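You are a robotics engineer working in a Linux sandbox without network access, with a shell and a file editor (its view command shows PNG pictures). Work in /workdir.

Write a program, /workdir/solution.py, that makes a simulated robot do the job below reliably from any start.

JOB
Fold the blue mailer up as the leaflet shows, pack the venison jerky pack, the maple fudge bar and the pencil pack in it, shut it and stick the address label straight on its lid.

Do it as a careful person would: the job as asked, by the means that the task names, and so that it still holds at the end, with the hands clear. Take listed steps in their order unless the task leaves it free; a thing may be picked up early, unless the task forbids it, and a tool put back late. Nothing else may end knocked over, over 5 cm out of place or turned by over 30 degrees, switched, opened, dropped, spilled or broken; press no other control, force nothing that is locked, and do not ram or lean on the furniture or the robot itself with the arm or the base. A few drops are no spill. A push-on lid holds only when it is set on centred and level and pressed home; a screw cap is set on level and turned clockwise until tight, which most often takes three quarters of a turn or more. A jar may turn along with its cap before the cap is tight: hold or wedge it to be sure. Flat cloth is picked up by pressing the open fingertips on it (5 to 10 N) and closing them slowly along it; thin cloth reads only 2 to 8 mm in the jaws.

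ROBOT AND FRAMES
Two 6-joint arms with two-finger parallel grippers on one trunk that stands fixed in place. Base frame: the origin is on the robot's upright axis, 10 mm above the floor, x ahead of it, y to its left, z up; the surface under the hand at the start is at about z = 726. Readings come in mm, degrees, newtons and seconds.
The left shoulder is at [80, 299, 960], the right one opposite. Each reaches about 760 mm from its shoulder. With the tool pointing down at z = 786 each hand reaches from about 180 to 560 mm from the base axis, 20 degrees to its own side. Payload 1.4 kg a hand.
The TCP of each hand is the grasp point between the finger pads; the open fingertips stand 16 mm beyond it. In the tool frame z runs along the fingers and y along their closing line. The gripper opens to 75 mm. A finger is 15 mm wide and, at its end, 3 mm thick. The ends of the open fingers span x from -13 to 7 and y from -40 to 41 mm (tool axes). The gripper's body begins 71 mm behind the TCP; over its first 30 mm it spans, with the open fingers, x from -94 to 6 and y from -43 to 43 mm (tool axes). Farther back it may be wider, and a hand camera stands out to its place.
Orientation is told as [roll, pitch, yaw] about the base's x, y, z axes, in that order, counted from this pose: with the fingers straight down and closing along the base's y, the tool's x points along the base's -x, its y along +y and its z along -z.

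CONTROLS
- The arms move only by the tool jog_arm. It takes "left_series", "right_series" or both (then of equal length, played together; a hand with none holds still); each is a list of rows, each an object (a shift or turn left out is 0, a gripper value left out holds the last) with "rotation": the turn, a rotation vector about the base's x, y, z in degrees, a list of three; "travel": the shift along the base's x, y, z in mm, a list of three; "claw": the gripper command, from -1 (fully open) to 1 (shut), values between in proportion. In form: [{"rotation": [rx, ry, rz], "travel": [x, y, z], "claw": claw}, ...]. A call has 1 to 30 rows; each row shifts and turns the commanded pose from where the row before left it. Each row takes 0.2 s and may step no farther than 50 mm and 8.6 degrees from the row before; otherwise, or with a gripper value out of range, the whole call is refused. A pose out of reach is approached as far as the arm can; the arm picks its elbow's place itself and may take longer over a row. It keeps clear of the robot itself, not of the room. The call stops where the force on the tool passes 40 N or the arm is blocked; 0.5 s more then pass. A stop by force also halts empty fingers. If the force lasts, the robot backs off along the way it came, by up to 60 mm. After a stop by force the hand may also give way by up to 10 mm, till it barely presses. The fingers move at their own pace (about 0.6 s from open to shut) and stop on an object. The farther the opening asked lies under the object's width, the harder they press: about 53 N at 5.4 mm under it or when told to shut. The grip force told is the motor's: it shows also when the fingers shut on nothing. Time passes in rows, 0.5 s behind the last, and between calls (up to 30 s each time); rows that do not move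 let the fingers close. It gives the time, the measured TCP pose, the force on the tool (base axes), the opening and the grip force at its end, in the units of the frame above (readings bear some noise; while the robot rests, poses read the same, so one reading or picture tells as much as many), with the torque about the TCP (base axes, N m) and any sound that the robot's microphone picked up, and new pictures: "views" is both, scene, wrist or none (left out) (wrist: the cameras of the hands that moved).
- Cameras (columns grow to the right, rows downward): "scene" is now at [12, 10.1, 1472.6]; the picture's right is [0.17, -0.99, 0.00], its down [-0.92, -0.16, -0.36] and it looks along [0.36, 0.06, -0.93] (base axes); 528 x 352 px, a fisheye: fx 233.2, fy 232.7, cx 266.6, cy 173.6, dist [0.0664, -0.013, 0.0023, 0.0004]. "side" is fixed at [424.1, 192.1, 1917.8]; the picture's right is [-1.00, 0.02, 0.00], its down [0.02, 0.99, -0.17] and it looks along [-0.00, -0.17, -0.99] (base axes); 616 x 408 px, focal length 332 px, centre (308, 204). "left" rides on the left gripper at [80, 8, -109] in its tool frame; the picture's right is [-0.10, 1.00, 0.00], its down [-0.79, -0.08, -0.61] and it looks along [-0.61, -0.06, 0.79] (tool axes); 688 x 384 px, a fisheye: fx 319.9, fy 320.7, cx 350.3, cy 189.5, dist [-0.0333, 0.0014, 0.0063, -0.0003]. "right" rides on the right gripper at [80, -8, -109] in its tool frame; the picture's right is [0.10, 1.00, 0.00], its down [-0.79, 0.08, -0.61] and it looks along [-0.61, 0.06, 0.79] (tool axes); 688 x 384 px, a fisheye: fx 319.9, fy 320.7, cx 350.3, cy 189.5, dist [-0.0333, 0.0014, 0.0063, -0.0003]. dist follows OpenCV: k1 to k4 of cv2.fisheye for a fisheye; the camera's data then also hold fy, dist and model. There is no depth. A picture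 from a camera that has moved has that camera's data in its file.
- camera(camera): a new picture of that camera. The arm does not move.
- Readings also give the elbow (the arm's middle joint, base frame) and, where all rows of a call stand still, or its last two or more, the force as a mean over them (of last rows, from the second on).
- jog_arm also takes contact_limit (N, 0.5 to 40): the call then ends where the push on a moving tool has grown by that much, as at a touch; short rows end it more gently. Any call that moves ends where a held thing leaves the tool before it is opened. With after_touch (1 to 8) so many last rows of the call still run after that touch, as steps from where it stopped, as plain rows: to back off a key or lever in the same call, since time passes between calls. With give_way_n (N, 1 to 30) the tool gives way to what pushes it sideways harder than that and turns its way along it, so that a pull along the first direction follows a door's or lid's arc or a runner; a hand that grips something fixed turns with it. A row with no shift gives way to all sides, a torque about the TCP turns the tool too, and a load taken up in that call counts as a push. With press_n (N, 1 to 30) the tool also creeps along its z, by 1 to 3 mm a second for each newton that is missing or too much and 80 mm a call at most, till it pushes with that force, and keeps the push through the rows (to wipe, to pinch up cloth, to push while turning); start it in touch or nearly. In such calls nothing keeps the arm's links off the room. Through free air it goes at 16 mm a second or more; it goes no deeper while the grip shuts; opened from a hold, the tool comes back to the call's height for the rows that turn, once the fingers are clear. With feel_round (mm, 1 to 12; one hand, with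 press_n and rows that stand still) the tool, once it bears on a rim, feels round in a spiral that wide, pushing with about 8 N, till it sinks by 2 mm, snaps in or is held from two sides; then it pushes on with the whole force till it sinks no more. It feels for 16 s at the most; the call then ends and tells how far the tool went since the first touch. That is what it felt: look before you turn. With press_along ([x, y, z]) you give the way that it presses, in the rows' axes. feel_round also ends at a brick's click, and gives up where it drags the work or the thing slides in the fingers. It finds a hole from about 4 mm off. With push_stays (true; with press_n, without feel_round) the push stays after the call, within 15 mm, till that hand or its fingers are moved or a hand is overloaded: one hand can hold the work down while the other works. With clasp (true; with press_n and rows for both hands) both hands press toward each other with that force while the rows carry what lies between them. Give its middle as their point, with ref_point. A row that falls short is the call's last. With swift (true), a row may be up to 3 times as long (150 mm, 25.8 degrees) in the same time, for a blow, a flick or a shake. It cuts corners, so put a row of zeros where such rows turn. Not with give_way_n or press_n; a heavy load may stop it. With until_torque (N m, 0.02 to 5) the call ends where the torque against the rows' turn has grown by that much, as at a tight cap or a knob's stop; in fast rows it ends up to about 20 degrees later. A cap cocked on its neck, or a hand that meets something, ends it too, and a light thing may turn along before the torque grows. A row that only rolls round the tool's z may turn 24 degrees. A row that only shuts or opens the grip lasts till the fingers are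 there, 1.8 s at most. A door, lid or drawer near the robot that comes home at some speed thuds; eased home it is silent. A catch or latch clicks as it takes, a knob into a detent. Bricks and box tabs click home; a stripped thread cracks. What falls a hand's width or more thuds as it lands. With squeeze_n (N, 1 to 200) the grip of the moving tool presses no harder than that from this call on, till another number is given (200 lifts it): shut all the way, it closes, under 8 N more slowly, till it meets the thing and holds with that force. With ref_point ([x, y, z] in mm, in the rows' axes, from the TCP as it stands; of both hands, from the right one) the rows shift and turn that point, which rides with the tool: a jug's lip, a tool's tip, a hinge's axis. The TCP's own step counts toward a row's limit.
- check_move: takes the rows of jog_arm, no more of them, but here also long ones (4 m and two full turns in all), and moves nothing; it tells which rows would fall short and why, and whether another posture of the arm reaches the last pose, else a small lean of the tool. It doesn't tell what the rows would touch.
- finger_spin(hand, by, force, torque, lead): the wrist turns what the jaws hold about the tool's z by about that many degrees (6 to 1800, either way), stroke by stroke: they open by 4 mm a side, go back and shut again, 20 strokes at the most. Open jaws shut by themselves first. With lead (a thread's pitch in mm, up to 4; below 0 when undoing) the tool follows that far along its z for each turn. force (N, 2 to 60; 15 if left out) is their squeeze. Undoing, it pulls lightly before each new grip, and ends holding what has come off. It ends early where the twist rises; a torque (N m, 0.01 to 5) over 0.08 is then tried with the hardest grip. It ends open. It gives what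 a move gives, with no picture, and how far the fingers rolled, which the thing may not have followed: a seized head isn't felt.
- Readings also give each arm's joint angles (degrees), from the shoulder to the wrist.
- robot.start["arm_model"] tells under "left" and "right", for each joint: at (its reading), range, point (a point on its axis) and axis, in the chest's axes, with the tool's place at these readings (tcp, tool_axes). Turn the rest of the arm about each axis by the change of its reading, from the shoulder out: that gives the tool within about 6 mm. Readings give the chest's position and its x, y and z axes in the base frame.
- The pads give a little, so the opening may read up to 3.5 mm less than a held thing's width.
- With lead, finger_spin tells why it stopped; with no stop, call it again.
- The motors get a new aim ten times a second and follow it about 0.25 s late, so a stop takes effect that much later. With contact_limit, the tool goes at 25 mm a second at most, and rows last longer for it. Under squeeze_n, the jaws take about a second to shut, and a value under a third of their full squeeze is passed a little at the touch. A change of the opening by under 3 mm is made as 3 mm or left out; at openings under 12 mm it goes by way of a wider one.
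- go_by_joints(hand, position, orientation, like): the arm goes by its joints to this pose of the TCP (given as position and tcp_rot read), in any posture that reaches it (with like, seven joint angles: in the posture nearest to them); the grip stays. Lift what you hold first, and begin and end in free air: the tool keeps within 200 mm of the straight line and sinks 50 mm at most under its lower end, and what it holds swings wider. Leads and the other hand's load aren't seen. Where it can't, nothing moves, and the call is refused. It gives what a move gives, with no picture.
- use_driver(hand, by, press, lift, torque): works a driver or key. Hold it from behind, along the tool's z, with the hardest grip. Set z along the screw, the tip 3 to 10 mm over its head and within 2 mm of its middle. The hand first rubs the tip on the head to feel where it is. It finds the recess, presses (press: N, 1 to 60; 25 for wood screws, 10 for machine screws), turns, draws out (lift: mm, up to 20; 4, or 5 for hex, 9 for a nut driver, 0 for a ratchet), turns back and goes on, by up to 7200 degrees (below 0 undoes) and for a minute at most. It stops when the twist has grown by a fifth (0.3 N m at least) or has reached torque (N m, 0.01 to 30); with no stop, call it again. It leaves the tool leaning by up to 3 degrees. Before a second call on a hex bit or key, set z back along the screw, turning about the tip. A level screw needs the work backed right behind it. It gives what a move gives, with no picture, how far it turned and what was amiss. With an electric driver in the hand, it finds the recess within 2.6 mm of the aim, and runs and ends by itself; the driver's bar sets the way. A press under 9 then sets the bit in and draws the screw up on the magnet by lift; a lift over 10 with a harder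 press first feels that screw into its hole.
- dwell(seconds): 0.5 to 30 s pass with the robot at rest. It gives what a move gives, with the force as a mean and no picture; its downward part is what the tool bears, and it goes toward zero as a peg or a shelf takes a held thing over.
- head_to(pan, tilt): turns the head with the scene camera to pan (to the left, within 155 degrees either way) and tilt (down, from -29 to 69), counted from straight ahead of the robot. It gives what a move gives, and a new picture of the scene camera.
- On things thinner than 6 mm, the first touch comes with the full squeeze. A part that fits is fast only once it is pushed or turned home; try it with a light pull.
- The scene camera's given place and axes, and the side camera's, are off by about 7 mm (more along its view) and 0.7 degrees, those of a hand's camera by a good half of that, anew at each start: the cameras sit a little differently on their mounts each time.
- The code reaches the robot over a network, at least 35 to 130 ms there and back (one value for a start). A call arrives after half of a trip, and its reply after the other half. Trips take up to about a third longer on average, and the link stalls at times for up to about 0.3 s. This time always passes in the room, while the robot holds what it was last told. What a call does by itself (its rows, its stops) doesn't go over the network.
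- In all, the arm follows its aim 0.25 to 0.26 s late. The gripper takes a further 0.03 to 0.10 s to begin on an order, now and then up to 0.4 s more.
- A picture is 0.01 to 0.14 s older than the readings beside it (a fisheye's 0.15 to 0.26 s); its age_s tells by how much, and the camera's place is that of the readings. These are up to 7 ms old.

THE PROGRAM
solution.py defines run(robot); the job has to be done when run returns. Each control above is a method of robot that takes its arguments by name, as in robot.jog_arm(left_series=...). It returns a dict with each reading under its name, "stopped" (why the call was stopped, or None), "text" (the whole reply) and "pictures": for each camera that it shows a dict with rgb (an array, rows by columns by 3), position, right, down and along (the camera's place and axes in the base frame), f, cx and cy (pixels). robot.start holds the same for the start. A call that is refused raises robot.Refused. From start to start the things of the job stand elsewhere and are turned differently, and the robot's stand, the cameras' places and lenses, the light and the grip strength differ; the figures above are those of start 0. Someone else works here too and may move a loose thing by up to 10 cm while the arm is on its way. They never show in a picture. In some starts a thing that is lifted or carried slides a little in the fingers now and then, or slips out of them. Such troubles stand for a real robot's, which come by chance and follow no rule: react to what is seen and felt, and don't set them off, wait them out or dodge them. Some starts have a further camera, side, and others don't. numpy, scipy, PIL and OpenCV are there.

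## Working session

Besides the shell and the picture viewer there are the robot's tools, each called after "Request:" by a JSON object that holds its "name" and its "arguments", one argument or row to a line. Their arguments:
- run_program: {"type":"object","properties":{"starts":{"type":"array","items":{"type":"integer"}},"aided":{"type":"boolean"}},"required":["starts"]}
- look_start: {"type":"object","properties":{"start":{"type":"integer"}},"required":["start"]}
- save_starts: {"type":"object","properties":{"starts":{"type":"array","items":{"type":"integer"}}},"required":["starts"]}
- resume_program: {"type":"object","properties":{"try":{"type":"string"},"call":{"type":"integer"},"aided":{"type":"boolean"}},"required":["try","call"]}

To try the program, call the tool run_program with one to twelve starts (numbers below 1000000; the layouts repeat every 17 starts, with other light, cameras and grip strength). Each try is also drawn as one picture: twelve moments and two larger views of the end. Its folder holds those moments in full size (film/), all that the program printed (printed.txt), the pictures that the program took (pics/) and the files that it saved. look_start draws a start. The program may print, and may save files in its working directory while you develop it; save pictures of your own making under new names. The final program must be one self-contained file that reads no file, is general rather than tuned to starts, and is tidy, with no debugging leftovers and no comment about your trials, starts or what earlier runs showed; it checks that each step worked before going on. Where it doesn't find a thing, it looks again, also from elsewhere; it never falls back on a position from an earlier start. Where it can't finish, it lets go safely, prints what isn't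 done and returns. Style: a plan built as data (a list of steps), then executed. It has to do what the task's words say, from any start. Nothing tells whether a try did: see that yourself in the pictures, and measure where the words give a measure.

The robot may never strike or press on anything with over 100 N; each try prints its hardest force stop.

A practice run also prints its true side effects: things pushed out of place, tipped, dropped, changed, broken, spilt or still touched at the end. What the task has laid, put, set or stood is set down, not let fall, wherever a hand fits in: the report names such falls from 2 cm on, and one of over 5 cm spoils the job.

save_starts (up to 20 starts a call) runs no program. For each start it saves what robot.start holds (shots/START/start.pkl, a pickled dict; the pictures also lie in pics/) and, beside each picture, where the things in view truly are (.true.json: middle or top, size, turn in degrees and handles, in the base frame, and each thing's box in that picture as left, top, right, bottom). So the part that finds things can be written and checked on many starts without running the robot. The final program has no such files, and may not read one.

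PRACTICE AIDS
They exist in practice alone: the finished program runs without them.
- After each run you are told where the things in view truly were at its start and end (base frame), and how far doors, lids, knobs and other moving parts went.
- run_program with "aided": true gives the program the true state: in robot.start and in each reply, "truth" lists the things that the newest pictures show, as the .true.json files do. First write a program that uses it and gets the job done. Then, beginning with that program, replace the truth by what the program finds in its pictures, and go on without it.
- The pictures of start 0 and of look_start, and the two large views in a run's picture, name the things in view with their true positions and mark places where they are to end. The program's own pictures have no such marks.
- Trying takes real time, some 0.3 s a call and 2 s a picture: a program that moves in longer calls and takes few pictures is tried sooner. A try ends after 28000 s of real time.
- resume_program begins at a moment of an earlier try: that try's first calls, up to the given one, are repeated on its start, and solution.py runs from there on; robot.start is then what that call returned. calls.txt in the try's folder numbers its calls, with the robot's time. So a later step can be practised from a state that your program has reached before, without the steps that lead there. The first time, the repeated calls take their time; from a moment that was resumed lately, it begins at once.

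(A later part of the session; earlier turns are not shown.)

```bash
cd /workdir; cat src/b_see.py
```

```text
# ---------------------------------------------------------------- pictures

MAP_PITCH = 4.0
MAP = np.dstack(np.meshgrid(np.arange(100, 900, MAP_PITCH), np.arange(-720, 720, MAP_PITCH), 0, indexing="ij"))


def grown(mask, pixels):
    """The mask grown by so many pixels, or shrunk where that is negative."""
    kernel = cv2.getStructuringElement(cv2.MORPH_ELLIPSE, (2 * abs(pixels) + 1,) * 2)
    return (cv2.dilate if pixels > 0 else cv2.erode)(np.uint8(mask), kernel) > 0


class View:
    """One picture, with the camera's place as far as it is known."""

    def __init__(self, side, picture, reading=None, push=None, cast=1.0):
        self.side, self.picture, self.reading, self.push = side, picture, reading, push
        gains = np.array([cast, 1, 1 / cast])
        self.rgb = cv2.GaussianBlur(np.float32(np.minimum(picture["rgb"] * gains, 255 * gains.min())), (0, 0), 0.6)
        red, blue = self.rgb[..., 0], self.rgb[..., 2]
        self.contrast = blue - red
        self.blueness = self.contrast / (blue + red + 20)
        self.focal = np.array([picture["f"], picture.get("fy", picture["f"])])
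        self.centre = np.array([picture["cx"], picture["cy"]])
        self.lens = np.r_[picture["dist"][::-1], 1]
        self.wobble = np.zeros(6)
        self.eye, self.axes = given_pose(picture)

    def project(self, points):
        local = (points - self.eye) @ self.axes
        radius = norm(local[..., :2]) + 1e-9
        angle = np.minimum(np.arctan2(radius, local[..., 2]), 1.6)
        return self.centre + self.focal * local[..., :2] * (angle * np.polyval(self.lens, angle ** 2) / radius)[..., None]

    def rays(self, pixels):
        flat = (pixels - self.centre) / self.focal
        table = np.linspace(0, 1.6, 200)
        angle = np.interp(norm(flat), table * np.polyval(self.lens, table ** 2), table)[..., None]
        return np.concatenate([unit(flat) * np.sin(angle), np.cos(angle)], axis=-1) @ self.axes.T

    def on_level(self, pixels, z):
        rays = self.rays(pixels)
        return self.eye + rays * (z - self.eye[2]) / np.minimum(rays[..., 2:], -1e-3)

    def sample(self, image, pixels):
        return map_coordinates(image, [pixels[..., 1], pixels[..., 0]], order=1, mode="nearest")

    def mask_robot(self, balls):
        """Mark the pixels that show the room and not the robot, and of those the card's."""
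        rows, columns = self.contrast.shape
        pixels = np.dstack(np.meshgrid(np.arange(1.5, columns, 4), np.arange(1.5, rows, 4)))
        rays = self.rays(pixels)
        centres = balls[:, :3] - self.eye
        far = norm(centres) > balls[:, 3] + 30
        cones = np.sqrt(1 - (balls[far, 3] / norm(centres[far])) ** 2)
        clear = (rays @ unit(centres[far]).T < cones).all(-1) & (norm(pixels - self.centre) < columns / 2)
        if self.eye[2] > PLATE[0, 2]:
            clear &= self.on_level(pixels, PLATE[0, 2] + 35 * (self.side == HEAD))[..., 0] > PLATE[1, 0]
        self.clear = np.kron(cv2.erode(np.uint8(clear), np.ones((3, 3))), np.ones((4, 4))) > 0
        _, patches, stats, _ = cv2.connectedComponentsWithStats(np.uint8(self.blueness > 0.19))
        areas = np.r_[0, stats[1:, cv2.CC_STAT_AREA]]
        self.card = (areas > areas.max() / 12)[patches] & self.clear

    def shows(self, points):
        pixels = self.project(points)
        framed = ((pixels > 5) & (pixels < np.array(self.clear.shape[::-1]) - 6)).all(-1)
        return framed & (self.sample(np.uint8(self.clear), pixels) > 0)

    def colour_cast(self):
        """The gain of red over blue that gives the card its usual colour."""
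        blue = self.blueness[self.card]
        return float(np.exp(np.arctanh(np.median(blue)) - np.arctanh(0.33))) if len(blue) > 2000 else 1.0

    def from_above(self, image, z):
        """The image as a map of the level z, and where the map is valid."""
        points = MAP + [0, 0, z]
        return cv2.remap(image, np.float32(self.project(points)), None, cv2.INTER_LINEAR), self.shows(points)

    def outline_mask(self, rots, offsets):
        mask = np.zeros(self.contrast.shape, np.uint8)
        for panel, rot, offset in zip(PANELS.values(), rots, offsets):
            corners = self.project(offset + panel.outline @ rot[:, :2].T)
            cv2.fillPoly(mask, [np.int32(corners * 16)], 1, shift=4)
        return mask > 0

    def match_edges(self, rots, offsets, reach):
        """Look up to `reach` pixels across each visible card edge for where the blue ends.

        Returns the samples' numbers, their places, the pixels gained per mm of their
        shift, and the pixels to the edge found (NaN where there is none).
        """
        rot = rots[EDGE_PANEL]
        middle = offsets[EDGE_PANEL] + np.einsum("nij,nj->ni", rot, EDGE_POINT)
        outward = np.einsum("nij,nj->ni", rot, EDGE_NORMAL)
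        sight = unit(middle - self.eye)
        facing = -(sight * rot[:, :, 2]).sum(1)
        across = unit(np.cross(sight, np.cross(rot[:, :, 2], outward))) * np.sign(facing)[:, None]
        face = rot[:, :, 2] * np.sign(facing)[:, None]
        points = middle + CARD / 2 * np.where(EDGE_CUT[:, None], face, across)
        pixels = self.project(points)
        slope = np.stack([self.project(points + step) - pixels for step in np.eye(3)], axis=-1)
        along = np.einsum("nij,nj->ni", slope, np.cross(rot[:, :, 2], outward))
        normal = unit(along[:, ::-1] * [1, -1])
        normal *= np.sign(np.einsum("ni,nij,nj->n", normal, slope, across))[:, None]
        gain = np.einsum("ni,nij->nj", normal, slope)
        scale = norm(gain)

        def depth_at(pixels_out):
            return card_depth(self.eye, unit(middle + across * (pixels_out / scale)[:, None] - self.eye), rots, offsets)

        rim = -CARD * scale * (face * across).sum(1) * EDGE_CUT
        free = np.isinf(depth_at(0.5 * scale)) & np.isinf(depth_at(CARD * scale + 2))
        on_card = ~free & (rim > 0.9) & (depth_at(0 * scale) > norm(middle - self.eye) - 4)
        backed = np.isfinite(depth_at(-np.maximum(rim, 0) / 2 - 3))
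        index = np.flatnonzero((free | on_card) & backed & self.shows(points))

        steps = np.arange(-reach - 3, reach + 3.1, 0.5)
        line = pixels[index, None] + steps[:, None] * normal[index, None]
        blueness = self.sample(self.blueness, line)
        fall = -np.gradient(self.sample(self.contrast, line), axis=1)
        before, peak, after = fall[:, 5:-7], fall[:, 6:-6], fall[:, 7:-5]
        inner, outer = blueness[:, 1:-11], np.minimum(blueness[:, 8:-4], blueness[:, 10:-2])
        limit = np.where(free[index, None], 0.3 * inner, inner - 0.12)
        valid = (inner > 0.17) & (outer < limit) & (peak > 1.5) & (peak >= before) & (peak > after)
        places = steps[6:-6] + 0.25 * (before - after) / np.minimum(before - 2 * peak + after, -1e-3)
        places += np.where(free, 0, np.hypot(rim / 2, 0.9) - rim / 2)[index, None]
        best = np.where(valid, abs(places), np.inf).argmin(1)
        found = np.where(valid.any(1), places[np.arange(len(index)), best], np.nan)
        return index, points[index], gain[index], found


def given_pose(picture):
    axes = Rotation.from_matrix(np.array([picture["right"], picture["down"], picture["along"]]).T)
    return np.array(picture["position"], float), axes.as_matrix()


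# ---------------------------------------------------------------- what is where

class Belief:
    """A Kalman filter over the errors of arms and cameras and the state of the mailer.

    Each camera has 28 entries: the 21 errors of its arm (see error_terms), the shift
    and turn of its mount and the bias of its edges.  They are followed by the
    mailer's x, y, z and yaw and by the angles of its creases.
    """
    CAMERA = 28
    POSE = 3 * CAMERA
    CREASES = POSE + 4
    SIZE = CREASES + len(PARTS) - 1
    WOBBLE = np.array([0.8, 0.8, 0.8, 0.18, 0.18, 0.18])

    def __init__(self, mounts):
        self.mounts = mounts
        self.mean = np.r_[np.zeros(self.POSE), 360, 0, 735, -90, np.zeros(len(PARTS) - 1)]
        hand = np.r_[0.4, 0.4, 0.7, 3.5, 1.2, 2.5, 0.01, 0.02, 0.06, 0.15, 0.3, 0.2, 0.01, 0.01, 0.01, 0.08, 0.08, 0.08,
                     4, 4, 3, 3, 3, 6, 0.5, 0.5, 0.5, 0.2]
        head = np.r_[np.ones(21), 6, 6, 12, 0.7, 0.7, 0.7, 0.2]
        spread = np.diag(np.r_[hand, head, hand, 30, 30, 30, 5, np.full(len(PARTS) - 1, 0.05)])
        for side in SIDES:
            first = self.CAMERA * (side + 1)
            self.mean[first + 6:first + 18] = 0, 0.04, 0.11, 0.22, 0.1, 0.1, 0, 0, 0, 0.08, 0.07, 0.05
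            spread[first + 18:first + 21, first:first + 6] = -jacobian(forward(side, MID_POSTURE))[:3] * hand[:6]
        self.cov = spread @ spread.T

    @property
    def frame(self):
        return Frame(self.mean[self.POSE:self.POSE + 3], self.mean[self.POSE + 3])

    @property
    def table(self):
        return self.mean[self.POSE + 2]

    def slot(self, part):
        return self.CREASES + PARTS.index(part) - 1

    def angle(self, part):
        return self.mean[self.slot(part)]

    def poses(self):
        return panel_poses(self.frame, self.mean[self.CREASES:])

    def assume(self, slot, value, doubt):
        self.mean[slot] = value
        self.cov[slot, :] = self.cov[:, slot] = 0
        self.cov[slot, slot] = doubt ** 2

    def expect(self, part, angle, doubt):
        self.assume(self.slot(part), angle, doubt)

    def expect_at(self, frame, doubt=8.0):
        for k, value, scale in ((0, frame.origin[0], 1), (1, frame.origin[1], 1), (3, frame.yaw, 0.4)):
            self.assume(self.POSE + k, value, doubt * scale)

    def loosen(self, place, angle):
        self.expect_at(self.frame, place)
        for part in PARTS[1:]:
            self.expect(part, self.angle(part), angle if abs(self.angle(part)) > 3 else 0.5)

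    def fix_errors(self):
        for slot in [*range(self.POSE), self.POSE + 2]:
            self.assume(slot, self.mean[slot], 1e-3)

    def errors(self, side):
        return self.mean[self.CAMERA * (side + 1):][:self.CAMERA]

    def error_terms(self, side, joints, push):
        """How much each joint is ahead of its reading per unit of each error: per joint
        an offset, a bend under load and a play, and then a shift of the whole hand."""
        arm = forward(side, joints)
        loads = joint_loads(arm, push)
        shift = np.linalg.pinv(jacobian(arm))[:, :3]
        shift /= max(1, abs(shift @ self.errors(side)[18:21]).max() / 8.6)
        return np.hstack([np.eye(6), np.diag(loads), np.diag(np.tanh(loads / 0.05)), shift])

    def to_reading(self, side, joints, push):
        return joints - self.error_terms(side, joints, push) @ self.errors(side)[:21]

    def from_reading(self, side, reading, push):
        joints = reading
        for _ in range(6):
            joints = joints + reading - self.to_reading(side, joints, push)
        return joints

    def place(self, view):
        """Put the view's camera where it is believed to be; returns its twist per entry."""
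        own, twists = self.errors(view.side), np.zeros((6, self.CAMERA))
        if view.side == HEAD:
            eye, axes = given_pose(view.picture)
        else:
            joints = self.from_reading(view.side, view.reading, view.push)
            arm = forward(view.side, joints)
            eye, axes = arm.tcp + arm.rot @ self.mounts[view.side][0], arm.rot @ self.mounts[view.side][1]
            twists[:, :21] = turns(arm.axes, arm.points) @ self.error_terms(view.side, joints, view.push)
        mount = own[21:27] + view.wobble
        view.eye, view.axes = eye + axes @ mount[:3], axes @ from_rotvec(mount[3:])
        twists[:, 21:27] = np.hstack([shifts(axes.T), turns(axes.T, view.eye)])
        return twists

    def search(self, view, yaws):
        """Put the mailer where its outline covers the blue of the picture best; returns how well."""
        score = np.float32(np.where(view.card, 1, -1) * view.clear)
        score = cv2.copyMakeBorder(score, *[80] * 4, cv2.BORDER_CONSTANT)
        frame = self.frame
        for turns_tried in (yaws, np.arange(-12, 13, 3), np.arange(-3, 4)):
            found = []
            for yaw in frame.yaw + np.array(turns_tried):
                mask = np.uint8(view.outline_mask(*panel_poses(Frame(frame.origin, yaw), self.mean[self.CREASES:])))
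                x, y, width, height = cv2.boundingRect(mask)
                match = cv2.matchTemplate(score, np.float32(mask[y:y + height, x:x + width]), cv2.TM_CCORR)
                _, best, _, corner = cv2.minMaxLoc(match)
                found.append((best / mask.sum(), yaw, np.subtract(corner, (x + 80, y + 80))))
            share, yaw, shift = max(found, key=lambda entry: entry[0])
            frame = Frame(view.on_level(view.project(frame.origin) + shift, self.table), wrap(yaw + 90) - 90)
        self.expect_at(frame, 15)
        return share

    def agreement(self, views):
        """The share of the blue and of the mailer's outline that lie on each other."""
        poses = self.poses()
        masks = [(view.outline_mask(*poses) & view.clear, view.card) for view in views]
        return (sum((a & b).sum() for a, b in masks) + 500) / (sum((a | b).sum() for a, b in masks) + 500)

    def scan(self, views, part, angles):
        """Set a crease to the angle that the pictures bear out best."""
        expected, scores = self.angle(part), []
        for angle in angles:
            self.mean[self.slot(part)] = angle
            found = np.concatenate([view.match_edges(*self.poses(), 3)[3] for view in views])
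            edges = np.nansum(1.3 - (found / 4) ** 2) - 0.3 * len(found)
            scores.append(edges + 1000 * self.agreement(views) - 0.05 * abs(angle - expected))
        self.expect(part, angles[np.argmax(scores)], 4)

    def panel_twists(self, rots, offsets):
        twists = np.zeros((len(PARTS), 6, self.SIZE - self.POSE))
        twists[0, :, :4] = np.hstack([shifts(np.eye(3)), turns([0, 0, 1.0], offsets[0])])
        for k, panel in enumerate(PANELS.values()):
            if panel.parent:
                twists[k] = twists[PARTS.index(panel.parent)]
                twists[k, :, 3 + k] = turns(rots[k] @ panel.axis, offsets[k] + rots[k] @ panel.pivot)[:, 0]
        return twists

    def update(self, views, reach=16.0):
        """Fit the state to the card's edges in the views; returns the share of edges that fit."""
        prior = np.r_[self.mean, np.zeros(6 * len(views))]
        firmness = np.diag(np.r_[np.zeros(self.SIZE), np.tile(self.WOBBLE ** -2, len(views))])
        firmness[:self.SIZE, :self.SIZE] = np.linalg.inv(self.cov)
        state = np.concatenate([self.mean] + [view.wobble for view in views])
        for pixels in np.r_[reach, np.geomspace(reach, 2.5, int(2.5 * np.log(reach / 2.5)) + 2), 2.5]:
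            rots, offsets = self.poses()
            panel_twists = self.panel_twists(rots, offsets)
            normal, pull = firmness.copy(), firmness @ (prior - state)
            fits = []
            for number, view in enumerate(views):
                camera_twists = self.place(view)
                index, points, gain, found = view.match_edges(
                    rots, offsets, max(2, pixels / 3) if view.side == HEAD else pixels)
                miss = found - self.errors(view.side)[27]
                noise = np.hypot(0.4, 0.5 * norm(gain))
                fits.append(abs(miss) < 2.5 * noise)
                wrench = np.hstack([np.cross(points, gain), gain])
                first = self.CAMERA * (view.side + 1)
                slopes = np.zeros((len(index), len(state)))
                slopes[:, first:first + self.CAMERA] = -wrench @ camera_twists
                slopes[:, first + 27] = 1
                slopes[:, self.POSE:self.SIZE] = np.einsum("ni,nij->nj", wrench, panel_twists[EDGE_PANEL[index]])
                slopes[:, self.SIZE + 6 * number:][:, :6] = slopes[:, first + 21:first + 27]
                spread = np.maximum(noise, pixels / (12 if view.side == HEAD else 4))
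                weight = np.nan_to_num(0.3 / (spread ** 2 + miss ** 2 / 2))
                normal += slopes.T @ (slopes * weight[:, None])
                pull += slopes.T @ (weight * np.nan_to_num(miss))
            state += np.linalg.solve(normal, pull)
            self.mean = state[:self.SIZE].copy()
            for view, wobble in zip(views, state[self.SIZE:].reshape(-1, 6)):
                view.wobble = wobble.copy()
        self.cov = np.linalg.inv(normal)[:self.SIZE, :self.SIZE]
        for view in views:
            self.place(view)
        fits = np.concatenate(fits)
        return fits.sum() / max(len(fits), 30)

    def try_update(self, views, reach, least):
        """Update, but only if at least that share of the edges then fits."""
        before = self.mean.copy(), self.cov
        fitted = self.update(views, reach) >= least
        if not fitted:
            self.mean, self.cov = before
        return fitted


def read_pose(reply, side):
    rot = Rotation.from_euler("xyz", reply[NAME[side] + "_tcp_rot"], degrees=True).as_matrix() @ TOOL_DOWN
    return np.array(reply[NAME[side] + "_position"], float), rot
```

```bash
cd /workdir; cat src/c_move.py src/d_things.py
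```

```text
# ---------------------------------------------------------------- motion

UP = np.array([0, 0, 1.0])
NO_PUSH = np.zeros(3)
NO_LOAD = np.zeros((0, 4))
OPEN = 75

# Where a point of the tool is to go, and how hard it is to push there.  What is left out stays.
Aim = namedtuple("Aim", "side at rot jaws point push pace rows", defaults=(None, None, None, None, None, 30, 1))
Row = namedtuple("Row", "reading push jaws point")


def down(force):
    return np.array([0, 0, -force])


class Clutter:
    """The things on the table, given as a map of their heights, and the plate that bears the arms."""

    def __init__(self, heights, table):
        self.heights, self.corner, self.pitch = heights, MAP[0, 0] + [0, 0, table], 2 * MAP_PITCH
        solid = heights[::2, ::2, None] > np.arange(0, 400, self.pitch)
        self.field = np.full(solid.shape, 400.0)
        if solid.any():
            self.field = self.pitch * (distance_transform_edt(~solid) - distance_transform_edt(solid) + solid)

    def distance(self, points):
        """Negative inside a thing."""
        beyond = np.maximum(PLATE[0] - points, points - PLATE[1])
        plate = norm(np.maximum(beyond, 0)) + np.minimum(beyond.max(1), 0) - 12
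        return np.minimum(plate, map_coordinates(self.field, (points - self.corner).T / self.pitch, order=1, mode="nearest"))


class Arm:
    """What one arm was last asked to do, and the commands that make it do so."""

    def __init__(self, side, reply):
        self.side = side
        self.jaws = reply[NAME[side] + "_grip_width"]
        self.read(reply)
        self.wanted = Row(self.reading, NO_PUSH, self.jaws, TIP)
        self.lead = np.zeros(6)
        self.sent = self.pose

    def read(self, reply):
        self.pose = read_pose(reply, self.side)
        self.reading = inverse(self.side, *self.pose)[0]
        self.opening = reply[NAME[self.side] + "_grip_width"]
        self.force = np.array(reply[NAME[self.side] + "_ft_force"])
        self.torque = np.array(reply[NAME[self.side] + "_ft_torque"])

    def give_in(self):
        """After a stop the robot holds the pose that it reads."""
        self.wanted = self.wanted._replace(reading=self.reading, push=NO_PUSH)
        self.sent, self.lead = self.pose, np.zeros(6)

    def command(self, row):
        """The pose to command so that the soft joints come to the row's pose with its push."""
        arm = forward(self.side, row.reading)
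        torques = push_torques(arm, arm.tcp + arm.rot @ row.point, row.push)
        self.lead = np.clip(self.lead + (row.reading - self.wanted.reading) / 2, -SERVO_LAG, SERVO_LAG)
        return forward(self.side, row.reading + self.lead + torques / SERVO_STIFFNESS / RAD)[:2]

    def step(self, row):
        """One row of jog_arm toward the given one, and whether it gets there."""
        tcp, rot = self.command(row)
        travel, rotation = tcp - self.sent[0], to_rotvec(rot @ self.sent[1].T)
        excess = max(1, norm(travel) / 49, norm(rotation) / 8.4)
        travel, rotation = travel / excess, rotation / excess
        self.sent, self.wanted = (self.sent[0] + travel, from_rotvec(rotation) @ self.sent[1]), row
        step = {"travel": travel.tolist(), "rotation": rotation.tolist()}
        if row.jaws != self.jaws:
            self.jaws, step["claw"] = row.jaws, float(np.clip(1 - 2 * row.jaws / OPEN, -1, 1))
        return step, excess == 1


class Rig:
    """Both arms and the cameras, moved in true coordinates."""

    def __init__(self, robot):
        self.robot = robot
        self.arms = {side: Arm(side, robot.start) for side in SIDES}
        mounts = {}
        for side, arm in self.arms.items():
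            eye, axes = given_pose(robot.start["pictures"][NAME[side]])
            mounts[side] = (eye - arm.pose[0]) @ arm.pose[1], arm.pose[1].T @ axes
        self.belief = Belief(mounts)
        self.casts = dict.fromkeys(NAME, 1.0)
        self.clutter = Clutter(np.zeros(MAP.shape[:2]), 0)
        self.loads = dict.fromkeys(SIDES, NO_LOAD)
        self.clicks = 0
        self.random = np.random.default_rng(0)

    def call(self, control, **arguments):
        try:
            reply = getattr(self.robot, control)(**arguments)
        except self.robot.Refused as refusal:
            raise Trouble(f"{control} was refused: {refusal}")
        if "left_position" in reply:
            for arm in self.arms.values():
                arm.read(reply)
        self.clicks += str(reply.get("heard")).count("click")
        return reply

    def posture(self, side):
        arm = self.arms[side]
        return forward(side, self.belief.from_reading(side, arm.reading, arm.wanted.push))

    def balls(self, side):
        return arm_balls(self.posture(side), hand_balls(round(self.arms[side].opening)))

    def place_of(self, side, frame=None):
        arm = self.posture(side)
        return (frame or self.belief.frame).to_local(arm.tcp + arm.rot @ self.arms[side].wanted.point)

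    def picture(self, side):
        picture = self.call("camera", camera=NAME[side])["pictures"][NAME[side]]
        arm = self.arms.get(side)
        view = View(side, picture, arm and arm.reading, arm and arm.wanted.push, self.casts[side])
        self.belief.place(view)
        view.mask_robot(np.vstack([self.balls(LEFT), self.balls(RIGHT)]))
        return view

    def play(self, rows, **options):
        """Send rows (each a dict by side); returns whether a touch ended them early."""
        rows = list(rows)
        while rows:
            series, numbers, done = {side: [] for row in rows for side in row}, [], 0
            while done < len(rows) and len(numbers) < 30:
                steps = {side: self.arms[side].step(rows[done].get(side, self.arms[side].wanted)) for side in series}
                for side in series:
                    series[side].append(steps[side][0])
                numbers.append(done)
                done += all(arrived for _, arrived in steps.values())
            reply = self.call("jog_arm", **{NAME[side] + "_series": series[side] for side in series}, **options)
            if reply["stopped"] or "out of reach" in reply["text"]:
                for side in series:
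                    self.arms[side].give_in()
                    self.arms[side].jaws = None
                let_go = re.search(r"stopped in row (\d+).*held thing left", reply["text"])
                if let_go:
                    done = numbers[min(int(let_go[1]), len(numbers)) - 1]
                elif reply["stopped"] and "contact_limit" in options:
                    return True
                else:
                    raise Trouble(reply["stopped"] or "a pose was out of reach")
            rows = rows[done:]
        return False

    def settle(self, side):
        """Bring the arm's commanded pose back to the one on record, from which pressing lets it creep."""
        tcp, rot = self.arms[side].sent
        self.call("go_by_joints", hand=NAME[side], position=tcp.tolist(),
                  orientation=Rotation.from_matrix(rot @ TOOL_DOWN).as_euler("xyz", degrees=True).tolist())

    def resolve(self, aim, last, frame):
        """An aim's start and end in the base frame, each as place of the point, axes and push."""
        point = last.point if aim.point is None else np.array(aim.point, float)
        arm = forward(aim.side, self.belief.from_reading(aim.side, last.reading, last.push))
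        start = arm.tcp + arm.rot @ point, arm.rot, last.push
        end = (start[0] if aim.at is None else frame.to_base(aim.at),
               start[1] if aim.rot is None else frame.axes @ aim.rot,
               start[2] if aim.push is None else frame.axes @ aim.push)
        return start, end, last._replace(point=point, jaws=last.jaws if aim.jaws is None else aim.jaws)

    def rows_for(self, steps, frame):
        """Rows for straight moves through the steps, and the least margin of the joints."""
        last = {side: arm.wanted for side, arm in self.arms.items()}
        rows, margins = [], []
        for step in steps:
            aims = [step] if isinstance(step, Aim) else step
            legs = [(aim, *self.resolve(aim, last[aim.side], frame)) for aim in aims]
            count = int(np.ceil(max(
                max(aim.rows, norm(b[0] - a[0]) / aim.pace, norm(to_rotvec(b[1] @ a[1].T)) / 6, norm(b[2] - a[2]) / 9)
                for aim, a, b, _ in legs) - 0.02))
            for share in np.arange(1, count + 1) / count:
                for aim, a, b, row in legs:
                    rot = from_rotvec(share * to_rotvec(b[1] @ a[1].T)) @ a[1]
                    place, push = a[0] + share * (b[0] - a[0]), a[2] + share * (b[2] - a[2])
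                    joints, margin = inverse(aim.side, place - rot @ row.point, rot)
                    last[aim.side] = row._replace(reading=self.belief.to_reading(aim.side, joints, push), push=push)
                    margins.append(margin)
                rows.append({aim.side: last[aim.side] for aim in aims})
        return rows, min(margins)

    def move(self, *steps, frame=None, **options):
        """Go straight through the steps; a step is an aim, or a list of aims for both hands."""
        rows, margin = self.rows_for(steps, frame or self.belief.frame)
        if margin < -1:
            raise Trouble("a move would leave the arm's reach")
        return self.play(rows, **options)

    def clearance_test(self, side, opening):
        """A function that tells how far the arm stays from everything at given joint angles."""
        card, others = cKDTree(card_points(*self.belief.poses())), self.balls(-side)
        hand = np.vstack([hand_balls(round(opening)), self.loads[side]])

        def clearance(joints):
            balls = arm_balls(forward(side, joints), hand)
            centres = balls[:, :3]
            distances = (card.query(centres, distance_upper_bound=120)[0], self.clutter.distance(centres),
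                         centres[:, 2] - self.belief.table, (cdist(centres, others[:, :3]) - others[:, 3]).min(1) - 10)
            return (distances - balls[:, 3]).min()

        return clearance

    def route(self, side, goal, opening, room):
        """Joint angles, row by row, of a way that keeps `room` from everything."""
        clearance = self.clearance_test(side, opening)
        limits = JOINT_RANGE.T + [[4], [-4]]
        corners = np.linspace(self.belief.from_reading(side, self.arms[side].wanted.reading, NO_PUSH), goal, 4)
        at_start, at_goal = clearance(corners[0]), clearance(goal)
        best = None
        for attempt in range(300):
            trial = corners.copy()
            if attempt:
                which = (slice(1, 2), slice(2, 3), slice(1, 3))[attempt % 3]
                trial[which] = np.clip(trial[which] + self.random.normal(0, self.random.uniform(3, 22), 6), *limits)
            way = np.vstack([joint_steps(side, a, b) for a, b in zip(trial, trial[1:])])
            gone = np.cumsum(abs(np.diff(way, axis=0, prepend=trial[:1])).max(1))
            needed = np.minimum(room, np.minimum(at_start + gone, at_goal + gone[-1] - gone) - 4)
            lack = np.maximum(needed - [clearance(joints) for joints in way], 0)
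            cost = 4 * lack.sum() + 0.5 * gone[-1]
            if best is None or cost < best[0]:
                best, corners = (cost, way, lack.max()), trial
            if best[2] < 2 + attempt / 30:
                return best[1]
        raise Trouble("there is no free way for the arm")

    def travel(self, *aims, frame=None, room=25):
        """Take hands through free air to their aims, one after the other."""
        for aim in aims:
            arm = self.arms[aim.side]
            _, (place, rot, _), row = self.resolve(aim, arm.wanted, frame or self.belief.frame)
            goal, margin = inverse(aim.side, place - rot @ row.point, rot)
            if margin < -1:
                raise Trouble("a pose is out of reach")
            way = self.route(aim.side, goal, max(row.jaws, arm.opening), room)
            readings = [self.belief.to_reading(aim.side, joints, NO_PUSH) for joints in [*way, goal, goal]]
            self.play({aim.side: row._replace(reading=reading, push=NO_PUSH)} for reading in readings)


def joint_steps(side, start, end):
    """Joint angles after start, up to end, about a brisk row apart."""
    poses = [forward(side, joints) for joints in np.linspace(start, end, 4)]
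    rows = max(max(norm(b.tcp - a.tcp) / 40, norm(cv2.Rodrigues(b.rot @ a.rot.T)[0].T)[0] / (7.5 * RAD))
               for a, b in zip(poses, poses[1:]))
    return np.linspace(start, end, int(3 * rows) + 2)[1:]


# ---------------------------------------------------------------- the other things

Pack = namedtuple("Pack", "name size hues saturation")
PACKS = [Pack("venison jerky pack", (118, 46, 16), (4, 29), 0.33),
         Pack("maple fudge bar", (100, 42, 16), (36, 66), 0.45),
         Pack("pencil pack", (95, 46, 16), (90, 170), 0.2)]
TRAY_FLOOR, TRAY_HEIGHT = 4, 20
LABEL = np.array([62, 85])
FEEDER_TOP, FEEDER_HEIGHT = 74, 82


def hsv(rgb):
    return cv2.split(cv2.cvtColor(rgb / 255, cv2.COLOR_RGB2HSV))


def patches(mask):
    """The mask's connected parts, the largest first."""
    count, numbers = cv2.connectedComponents(np.uint8(mask))
    return sorted((numbers == number for number in range(1, count)), key=np.sum, reverse=True)


def filled(mask):
    return cv2.fillConvexPoly(np.uint8(mask), cv2.convexHull(cv2.findNonZero(np.uint8(mask))), 1) > 0


def table_layout(view, belief):
    """The outline of the table's top, and all that is on it but the mailer."""
    rgb, shown = view.from_above(view.rgb, belief.table)
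    card = grown(view.from_above(np.uint8(view.outline_mask(*belief.poses())), belief.table)[0], 3)
    shown &= ~card
    hue, saturation, value = hsv(rgb)
    beside = grown(card, 10) & shown
    value, saturation = value / np.median(value[beside]), saturation / np.median(saturation[beside])
    wood = shown & (abs(hue - np.median(hue[beside])) < 20) & (abs(saturation - 1.1) < 0.55) & (value > 0.72)
    white = shown & (saturation < 1) & (value > 0.9)
    top = filled(patches(grown(grown(wood | white | card, -6), 6))[0] & ~card)
    things = grown(grown(shown & ~wood & top, -1), 1)
    grey = (value < 0.8) & (np.ptp(rgb, axis=-1) < 0.3 * rgb.max(-1) + 5)
    feeder = filled(patches(grown(grown(things & grey & (MAP[..., 0] < 650), -2), 2))[0])
    things &= ~grown(feeder, 4)
    printed = grown(things & (rgb.min(-1) < 0.8 * np.median(rgb.min(-1)[beside])) & grown(top, -5), -1)
    heights = FEEDER_HEIGHT * feeder
    for patch in patches(things & grown(printed, 24)):  # white that is far from any print is glare
        if (patch & printed).sum() > 120:
            upright = patch[-10:].any()  # what stands up hides the table behind it
            heights = np.maximum(heights, 260 * filled(patch) if upright else TRAY_HEIGHT * filled(patch & grown(printed, 12)))
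    return cv2.convexHull(np.float32(MAP[top][:, :2])), Clutter(heights, belief.table)


def within(outline, point):
    """How far a point lies inside an outline."""
    return cv2.pointPolygonTest(outline, (float(point[0]), float(point[1])), True)


def find_pack(view, pack, foot, table):
    """The frame of a pack that lies flat on this level, or None."""
    hue, saturation, value = hsv(view.rgb)
    mask = (hue > pack.hues[0]) & (hue < pack.hues[1]) & (saturation > pack.saturation) & (value > 0.12)
    mask = grown(grown(grown(mask & view.clear, 2), -3), 1)
    length, width, height = pack.size
    corners = lattice([-length / 2, -width / 2, 0], [length / 2, width / 2, height], 25)
    ways = np.array([rot_z(angle)[:2, 0] for angle in range(0, 360, 10)]).T
    found = []
    for contour in cv2.findContours(np.uint8(mask), cv2.RETR_EXTERNAL, cv2.CHAIN_APPROX_SIMPLE)[0]:
        outline = np.float32(view.on_level(contour[:, 0], foot + height / 2)[:, :2])
        (x, y), (a, b), yaw = cv2.minAreaRect(outline)
        if not (0.7 < max(a, b) / length < 1.4 and 0.45 < cv2.contourArea(outline) / (length * width) < 2.2):
            continue
        scale = np.sqrt(cv2.contourArea(contour) / cv2.contourArea(outline))
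        extents = (contour[:, 0] @ ways).max(0) + 0.5

        def misses(pose):
            pixels = view.project(Frame([*pose[:2], foot], pose[2]).to_base(corners))
            return ((pixels @ ways).max(0) - extents) / scale

        fit = least_squares(misses, [x, y, yaw + 90 * (b > a)], loss="soft_l1", f_scale=2)
        if np.mean(abs(fit.fun)) < 3 + 1.5 / scale and within(table, fit.x) > 15:
            found.append((np.mean(abs(fit.fun)), *fit.x))
    if not found:
        return None
    _, x, y, yaw = min(found)
    return Frame([x, y, foot], yaw)


def find_label(view, level):
    """The frame of the label, whose far part lies on something dark at this level, or None."""
    light = view.rgb[..., 0] / np.percentile(view.rgb[..., 0][view.clear], 95)
    image, shown = view.from_above(np.float32(light), level)
    darkest, brightest = image * shown, np.maximum(image, np.float32(~shown))
    reach = 20
    around = MAP[:2 * reach + 1, :2 * reach + 1] - MAP[reach, reach]
    found = []
    for yaw in range(-170, -9, 8):
        u, v, _ = np.moveaxis(around @ rot_z(yaw), -1, 0)
        beyond = np.maximum(abs(u) - LABEL[0] / 2, abs(v) - LABEL[1] / 2)
        border = (beyond > 1) & (beyond < 16) & (v > -8)
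        inside = cv2.filter2D(darkest, -1, (beyond < 0) / np.sum(beyond < 0))
        outside = [cv2.filter2D(brightest, -1, border * part / np.sum(border * part)) for part in (u < -30, u > 30, v > 40)]
        _, best, _, (column, row) = cv2.minMaxLoc(inside - np.max(outside, axis=0), np.uint8(shown))
        found.append((best, *MAP[row, column, :2], yaw))
    rim = np.array([(s * LABEL[0] / 2, v, 0, s, 0, 0) for s in SIDES for v in np.arange(-6, 40, 3)]
                   + [(u, LABEL[1] / 2, 0, 0, 1, 0) for u in np.arange(-27, 28, 3)])

    def steps(pose, width):
        frame = Frame([*pose[:2], level], pose[2])
        offsets = np.linspace(-width, width, 8)
        pixels = view.project(frame.to_base(rim[:, None, :3] + offsets[:, None] * rim[:, None, 3:]))
        return view.sample(light, pixels) @ -np.sign(offsets) / 4

    pose = np.array(max(found)[1:])
    for width in (8, 3):
        pose = climb(lambda trial: steps(trial, width).mean(), pose, [3, 3, 4], 0.1)
    return Frame([*pose[:2], level], pose[2]) if np.percentile(steps(pose, 7), 25) > 0.2 else None
```

```bash
cd /workdir; cat src/e_job.py
```

```text
# ---------------------------------------------------------------- carrying out a plan

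# A step makes its acts from what is known by then.  It is done when the creases named in
# `folds` are seen within their ranges and its `test`, if any, holds.
Step = namedtuple("Step", "name acts folds test", defaults=({}, None))
Act = namedtuple("Act", "verb arguments options")
ATTEMPTS = 4
SLIP, TRAIL = 0.15, 13
ROOM = Frame([0, 0, 0], -90)


def act(verb, *arguments, **options):
    return Act(verb, arguments, options)


class Needs:
    """The reach and the room that those of the acts need which are given in this frame."""

    def __init__(self, acts, frame=None):
        last, poses, balls = {}, {}, [NO_LOAD]
        for verb, arguments, options in acts:
            if verb in ("move", "travel") and options.get("frame") is frame:
                for aim in itertools.chain(*[[step] if isinstance(step, Aim) else step for step in arguments]):
                    before = last.get(aim.side, Aim(aim.side, jaws=0, point=TIP))
                    now = last[aim.side] = Aim(*[old if new is None else new for old, new in zip(before, aim)])
                    if now.at is not None and now.rot is not None:
                        pose = now.at - now.rot @ now.point, now.rot
                        poses.setdefault(now.side, []).append(pose)
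                        balls.append(placed(hand_balls(round(now.jaws)), *pose))
        self.poses = {side: [np.array(column) for column in zip(*rows)] for side, rows in poses.items()}
        self.balls = np.vstack(balls)
        self.balls = self.balls[np.unique(self.balls // 10, axis=0, return_index=True)[1]]

    def spare(self, frame, clutter):
        """How many mm are left at the tightest place."""
        balls = placed(self.balls, frame.origin, frame.axes)
        margins = [inverse(side, frame.to_base(tcp), frame.axes @ rot)[1] for side, (tcp, rot) in self.poses.items()]
        return np.concatenate([*margins, clutter.distance(balls[:, :3]) - balls[:, 3], [100]]).min()


def between(start, end, share):
    return Frame(start.origin + share * (end.origin - start.origin), start.yaw + share * wrap(end.yaw - start.yaw))


def apart(a, b):
    """By about how many mm a thing of the mailer's size differs between two frames."""
    return norm(a.origin - b.origin) + 2 * abs(wrap(a.yaw - b.yaw))


class Job(Rig):
    def __init__(self, robot):
        super().__init__(robot)
        self.table = None
        self.places = {}
        self.facts = set()
        self.earlier = self.views = None  # the belief and the pictures of the last look at the mailer

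    # ---- looking

    def overview(self):
        self.travel(*[Aim(side, [side * 530, 240, 940], hold_rot(-side * 50), 0, TIP) for side in SIDES], frame=ROOM)
        return self.picture(HEAD)

    def find_blank(self):
        for pan in (0, 25, -25):
            self.call("head_to", pan=pan, tilt=66)
            view = self.overview()
            self.casts[HEAD] *= view.colour_cast()
            if self.belief.search(view, np.arange(-180, 180, 12)) > 0.4 and self.belief.update([view], 24) > 0.6:
                self.table, self.clutter = table_layout(view, self.belief)
                return
        raise Trouble("no flat blue mailer is to be seen")

    def viewpoints(self, side, frame, count=12):
        """Varied poses in which the hand's camera sees the blank, in an order that makes a short way."""
        clearance, (eye, axes) = self.clearance_test(side, 0), self.belief.mounts[side]
        found = []
        for u, v, z, turn, front, out in self.random.uniform([-40, -120, 75, -60, -20, -15],
                                                             [240, 130, 200, 100, 45, 40], (3000, 6)):
            aim = Aim(side, [side * u, v, z], hold_rot(side * turn, front, side * out), 0, TIP)
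            rot = frame.axes @ aim.rot
            tcp = frame.to_base(aim.at) - rot @ TIP
            joints, margin = inverse(side, tcp, rot)
            facing = rot @ axes[:, 2] @ unit(self.belief.frame.to_base([0, 60, 0]) - tcp - rot @ eye)
            if len(found) < count and margin > 24 and facing > 0.85 and clearance(joints) > 45:
                found.append((aim, joints))
        tour = [found.pop(np.argmax([aim.at[2] for aim, _ in found]))]
        while found:
            tour.append(found.pop(np.argmin([abs(joints - tour[-1][1]).max() for _, joints in found])))
        return [aim for aim, _ in tour]

    def calibrate(self):
        """Learn the errors of the arms from how their cameras see the flat blank."""
        belief = self.belief = Belief(self.belief.mounts)
        self.find_blank()
        for side in SIDES:
            frame, fits = self.stage(), []
            for aim in self.viewpoints(side, frame):
                self.travel(aim, frame=frame, room=35)
                view = self.picture(side)
                self.casts[side] *= view.colour_cast() ** (1 / (1 + len(fits)))
                fits.append(belief.try_update([view], 50 if sum(fits) < 3 else 20, 0.7))
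            if np.mean(fits) < 0.7:
                raise Trouble("the pictures of the blank do not agree with each other")
            view = self.overview()
            if belief.agreement([view]) < 0.88:
                raise Trouble("the blank has been moved")
        belief.fix_errors()
        self.table, self.clutter = table_layout(view, belief)
        self.earlier = belief.mean.copy()
        self.facts.add("calibrated")

    def stage(self):
        """A frame near the mailer round which both hands can move freely."""
        return Frame(np.clip(self.belief.frame.origin, [350, -100, 0], [430, 100, np.inf]), -90)

    def peek(self, *sides):
        """Check and sharpen the mailer's place with the cameras of the hands that are about to touch it."""
        self.belief.loosen(4, 4)
        if not self.belief.try_update([self.picture(side) for side in sides], 20, 0.55):
            raise Trouble("the mailer is not where it was")

    def inspect(self, parts=()):
        """Look at the mailer with all three cameras.  The creases of `parts` may be anywhere."""
        self.travel(*[Aim(side, [side * 165, -30, 190], hold_rot(side * 75, 0, side * 20), 0, TIP) for side in SIDES],
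                    frame=self.stage())
        belief, views = self.belief, [self.picture(side) for side in NAME]
        self.move([Aim(side, [side * 270, -30, 190], pace=40) for side in SIDES], frame=self.stage())
        expected, tried = belief.mean.copy(), []
        for guess, widely in ((expected, False), (expected, True), (self.earlier, True)):
            belief.mean = guess.copy()
            if widely:
                belief.search(views[1], np.arange(-60, 61, 10))
                belief.update(views, 30)
                for part in [*parts] * min(2, len(parts)):
                    belief.scan(views, part, np.arange(-48, 141, 4))
            belief.loosen(8, 8)
            fit = belief.update(views, 24)
            tried.append((min(fit + 0.1, belief.agreement(views)), belief.mean, belief.cov))
            if tried[-1][0] > 0.92:
                break
        quality, belief.mean, belief.cov = max(tried, key=lambda entry: entry[0])
        if quality < 0.7:
            raise Trouble("the mailer does not look as it should")
        self.earlier, self.views = belief.mean.copy(), views

    # ---- keeping the mailer where the hands can work on it

    def roomiest(self, choices, frame=None, enough=15):
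        """The first list of acts that has enough to spare, or else the one with the most."""
        spare = [min(enough, Needs(acts, frame).spare(frame or self.belief.frame, self.clutter)) for acts in choices]
        return choices[np.argmax(spare)], max(spare)

    def make_room(self, coming):
        """Shift the mailer if the first of the coming lists of acts does not fit where it lies."""
        needs = [Needs(acts) for acts in coming]
        card = self.belief.frame.to_local(card_points(*self.belief.poses()))

        def lying(frame):
            return min(self.clutter.distance(frame.to_base(card)).min(), within(self.table, frame.origin) - 50)

        def merit(pose, ahead=len(needs)):
            frame = Frame([*pose[:2], start.origin[2]], pose[2])
            spare = [min(lying(between(start, frame, share)) + 8 for share in (0.3, 0.5, 0.7)), lying(frame)]
            spare += [some.spare(frame, self.clutter) for some in needs[:ahead]]
            weights = np.r_[1, 1, 1, 0.12 * 0.8 ** np.arange(ahead - 1)]
            return weights @ sum(np.clip(spare, -40, limit) for limit in (8, 16, 26)) - 0.02 * apart(start, frame)

        for _ in range(4):
            start = self.belief.frame
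            here = np.array([*start.origin[:2], start.yaw])
            if min(needs[0].spare(start, self.clutter), lying(start) + 5) > 4:
                return
            guesses = sorted(self.random.uniform([280, -220, -135], [500, 120, -45], (500, 3)), key=partial(merit, ahead=1))
            guesses = [here, *sorted(guesses[-40:], key=merit)[-2:]]
            x, y, yaw = best = max((climb(merit, guess, [20, 20, 8], 2) for guess in guesses), key=merit)
            if merit(best) < merit(here) + 8:
                return
            self.shift(Frame([x, y, start.origin[2]], yaw))
            self.inspect()

    def handles(self, side, spots, jaws, goal):
        """The aim at one of the spots from which the hand can best take the mailer to the goal."""
        start = self.belief.frame
        card = start.to_local(card_points(*self.belief.poses()))
        standing = cKDTree(np.vstack([card[card[:, 2] > spots[0][2] + 20], [0, 0, -500]]))

        def spare(aim):
            needs = Needs([act("move", aim, aim._replace(at=aim.at + [0, 0, 45]))])
            beside = (standing.query(needs.balls[:, :3])[0] - needs.balls[:, 3]).min()
            return min(25, beside + 10, *[needs.spare(between(start, goal, share), self.clutter) for share in (0, 0.6, 1.2)])

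        return max((Aim(side, np.multiply(spot, [side, 1, 1]), hold_rot(side * turn, front, side * out), jaws, TIP)
                    for front in (0, 15, 30, -15) for spot in spots
                    for turn, out in ([(0, 0)] if jaws else itertools.product((0, 40, 80), (5, 20)))), key=spare)

    def shift(self, goal):
        """Take the mailer by its side walls to the goal, or else slide it with fingertips pressed on it."""
        belief, start = self.belief, self.belief.frame
        shut = belief.angle("lid") > 80
        walls = [side for side in SIDES if ("latched", side) in self.facts and not shut]
        flat = [(150, 0, 3), *([(70, 165, 3)] if belief.angle("back") < 10 else [])]
        aims = [self.handles(side, [(95, -5, 52), (95, -35, 52)], 34, goal) for side in walls]
        aims = aims or [self.handles(side, [(75, 0, 79)] if shut else flat, 0, goal) for side in SIDES]

        def hands(share, rise=0, **more):
            frame = between(start, goal, share)
            return [Aim(aim.side, start.to_local(frame.to_base(aim.at + [0, 0, rise])),
                        rot_z(frame.yaw - start.yaw) @ aim.rot, **more) for aim in aims]

        self.travel(*hands(0, 45, jaws=aims[0].jaws, point=TIP))
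        self.peek(*[aim.side for aim in aims])
        if walls:
            self.move(hands(0, pace=12), frame=start)
            self.grip(walls, 200, (5, 13), "a side wall")
            belief.expect_at(goal)
            self.move(*[hands(share, 4, pace=10) for share in np.linspace(0, 1, 5)], hands(1, rows=3),
                      hands(1, jaws=34, rows=3), hands(1, 45), frame=start)
            return
        # The fingertips slip on the card, and the soft arms trail behind while they pull.
        far = 1 + SLIP
        leads = [TRAIL * unit(end.at - aim.at) * min(1, norm(end.at - aim.at) / 8) for aim, end in zip(aims, hands(far))]
        pulls = [[aim._replace(at=aim.at + lead) for aim, lead in zip(hands(share, 5, pace=7), leads)]
                 for share in np.linspace(0, far, 5)]
        self.move(hands(0, 5, pace=12), frame=start)
        belief.expect_at(goal)
        self.move(hands(0, 5, rows=6), *pulls, pulls[-1], hands(far, 5, rows=2), frame=start, press_n=3, press_along=[0, 0, -1])
        self.move(hands(far, 50), frame=start)
        for side in SIDES:
            self.settle(side)

    # ---- the other acts

    def expect(self, angles):
        for part, angle in angles.items():
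            self.belief.expect(part, angle, 8)

    def holds(self, side, widths, what):
        if not widths[0] <= self.arms[side].opening <= widths[1]:
            raise Trouble(f"the {NAME[side]} hand does not hold {what}")

    def grip(self, sides, squeeze, widths, what, jaws=0):
        """Close the jaws, wait till they stand still, and check the width of what they hold."""
        for _ in range(8):
            before = [self.arms[side].opening for side in sides]
            self.move([Aim(side, jaws=jaws, rows=2) for side in sides], squeeze_n=squeeze)
            if np.allclose(before, [self.arms[side].opening for side in sides], atol=0.35):
                break
        for side in sides:
            self.holds(side, widths, what)

    def heard_tabs(self, side):
        if self.clicks >= 2:
            self.facts.add(("latched", side))

    def withdraw(self):
        """Let go, and draw hands that are close to something away by the freest way."""
        for side in 2 * SIDES:
            arm, posture = self.arms[side], self.posture(side)
            clearance = self.clearance_test(side, arm.opening)
            if clearance(inverse(side, *posture[:2])[0]) > 12:
                continue

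            def freedom(shift):
                way = [inverse(side, posture.tcp + share * shift, posture.rot) for share in (0.3, 0.6, 1)]
                return sum(min(clearance(joints), 15) + 5 * min(margin, 0) for joints, margin in way)

            ways = [-posture.rot[:, 2], (0, 0, 1), (0, -side, 0), (0, -2 * side, -0.5), (-1, 0, 0), (-1, -side, 0)]
            shift = max((45 * np.add(way, UP) for way in ways), key=freedom)
            try:
                self.move(Aim(side, push=NO_PUSH), Aim(side, jaws=min(OPEN, arm.opening + 12 * (arm.opening > 1)), rows=3),
                          Aim(side, self.place_of(side, ROOM) + shift @ ROOM.axes, pace=12), frame=ROOM, squeeze_n=200)
            except Trouble:
                continue

    # ---- steps

    def is_done(self, step):
        folded = all(low <= self.belief.angle(part) <= high for part, (low, high) in step.folds.items())
        return folded and (step.test is None or step.test(self))

    def attempt(self, step, later):
        if "calibrated" in self.facts:
            self.make_room([coming.acts(self) for coming in [step, *later]])
        self.clicks, self.views = 0, None
        for verb, arguments, options in step.acts(self):
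            getattr(self, verb)(*arguments, **options)

    def achieve(self, step, later):
        """Attempt a step till a look at the mailer shows that it is done."""
        attempts = 0
        for _ in range(3 * ATTEMPTS):
            try:
                if "calibrated" in self.facts and not self.views:
                    self.inspect(step.folds)
                if self.is_done(step):
                    return True
                if attempts == ATTEMPTS:
                    break
                attempts += 1
                self.attempt(step, later)
            except Trouble as trouble:
                print(f"{step.name}: {trouble}")
                self.views = None
                self.withdraw()
        return False

    def perform(self, plan):
        """Carry the steps out in their order; returns those that are not done."""
        for number, step in enumerate(plan):
            if not self.achieve(step, plan[number + 1:number + 9]):
                return plan[number:]
        return []
```

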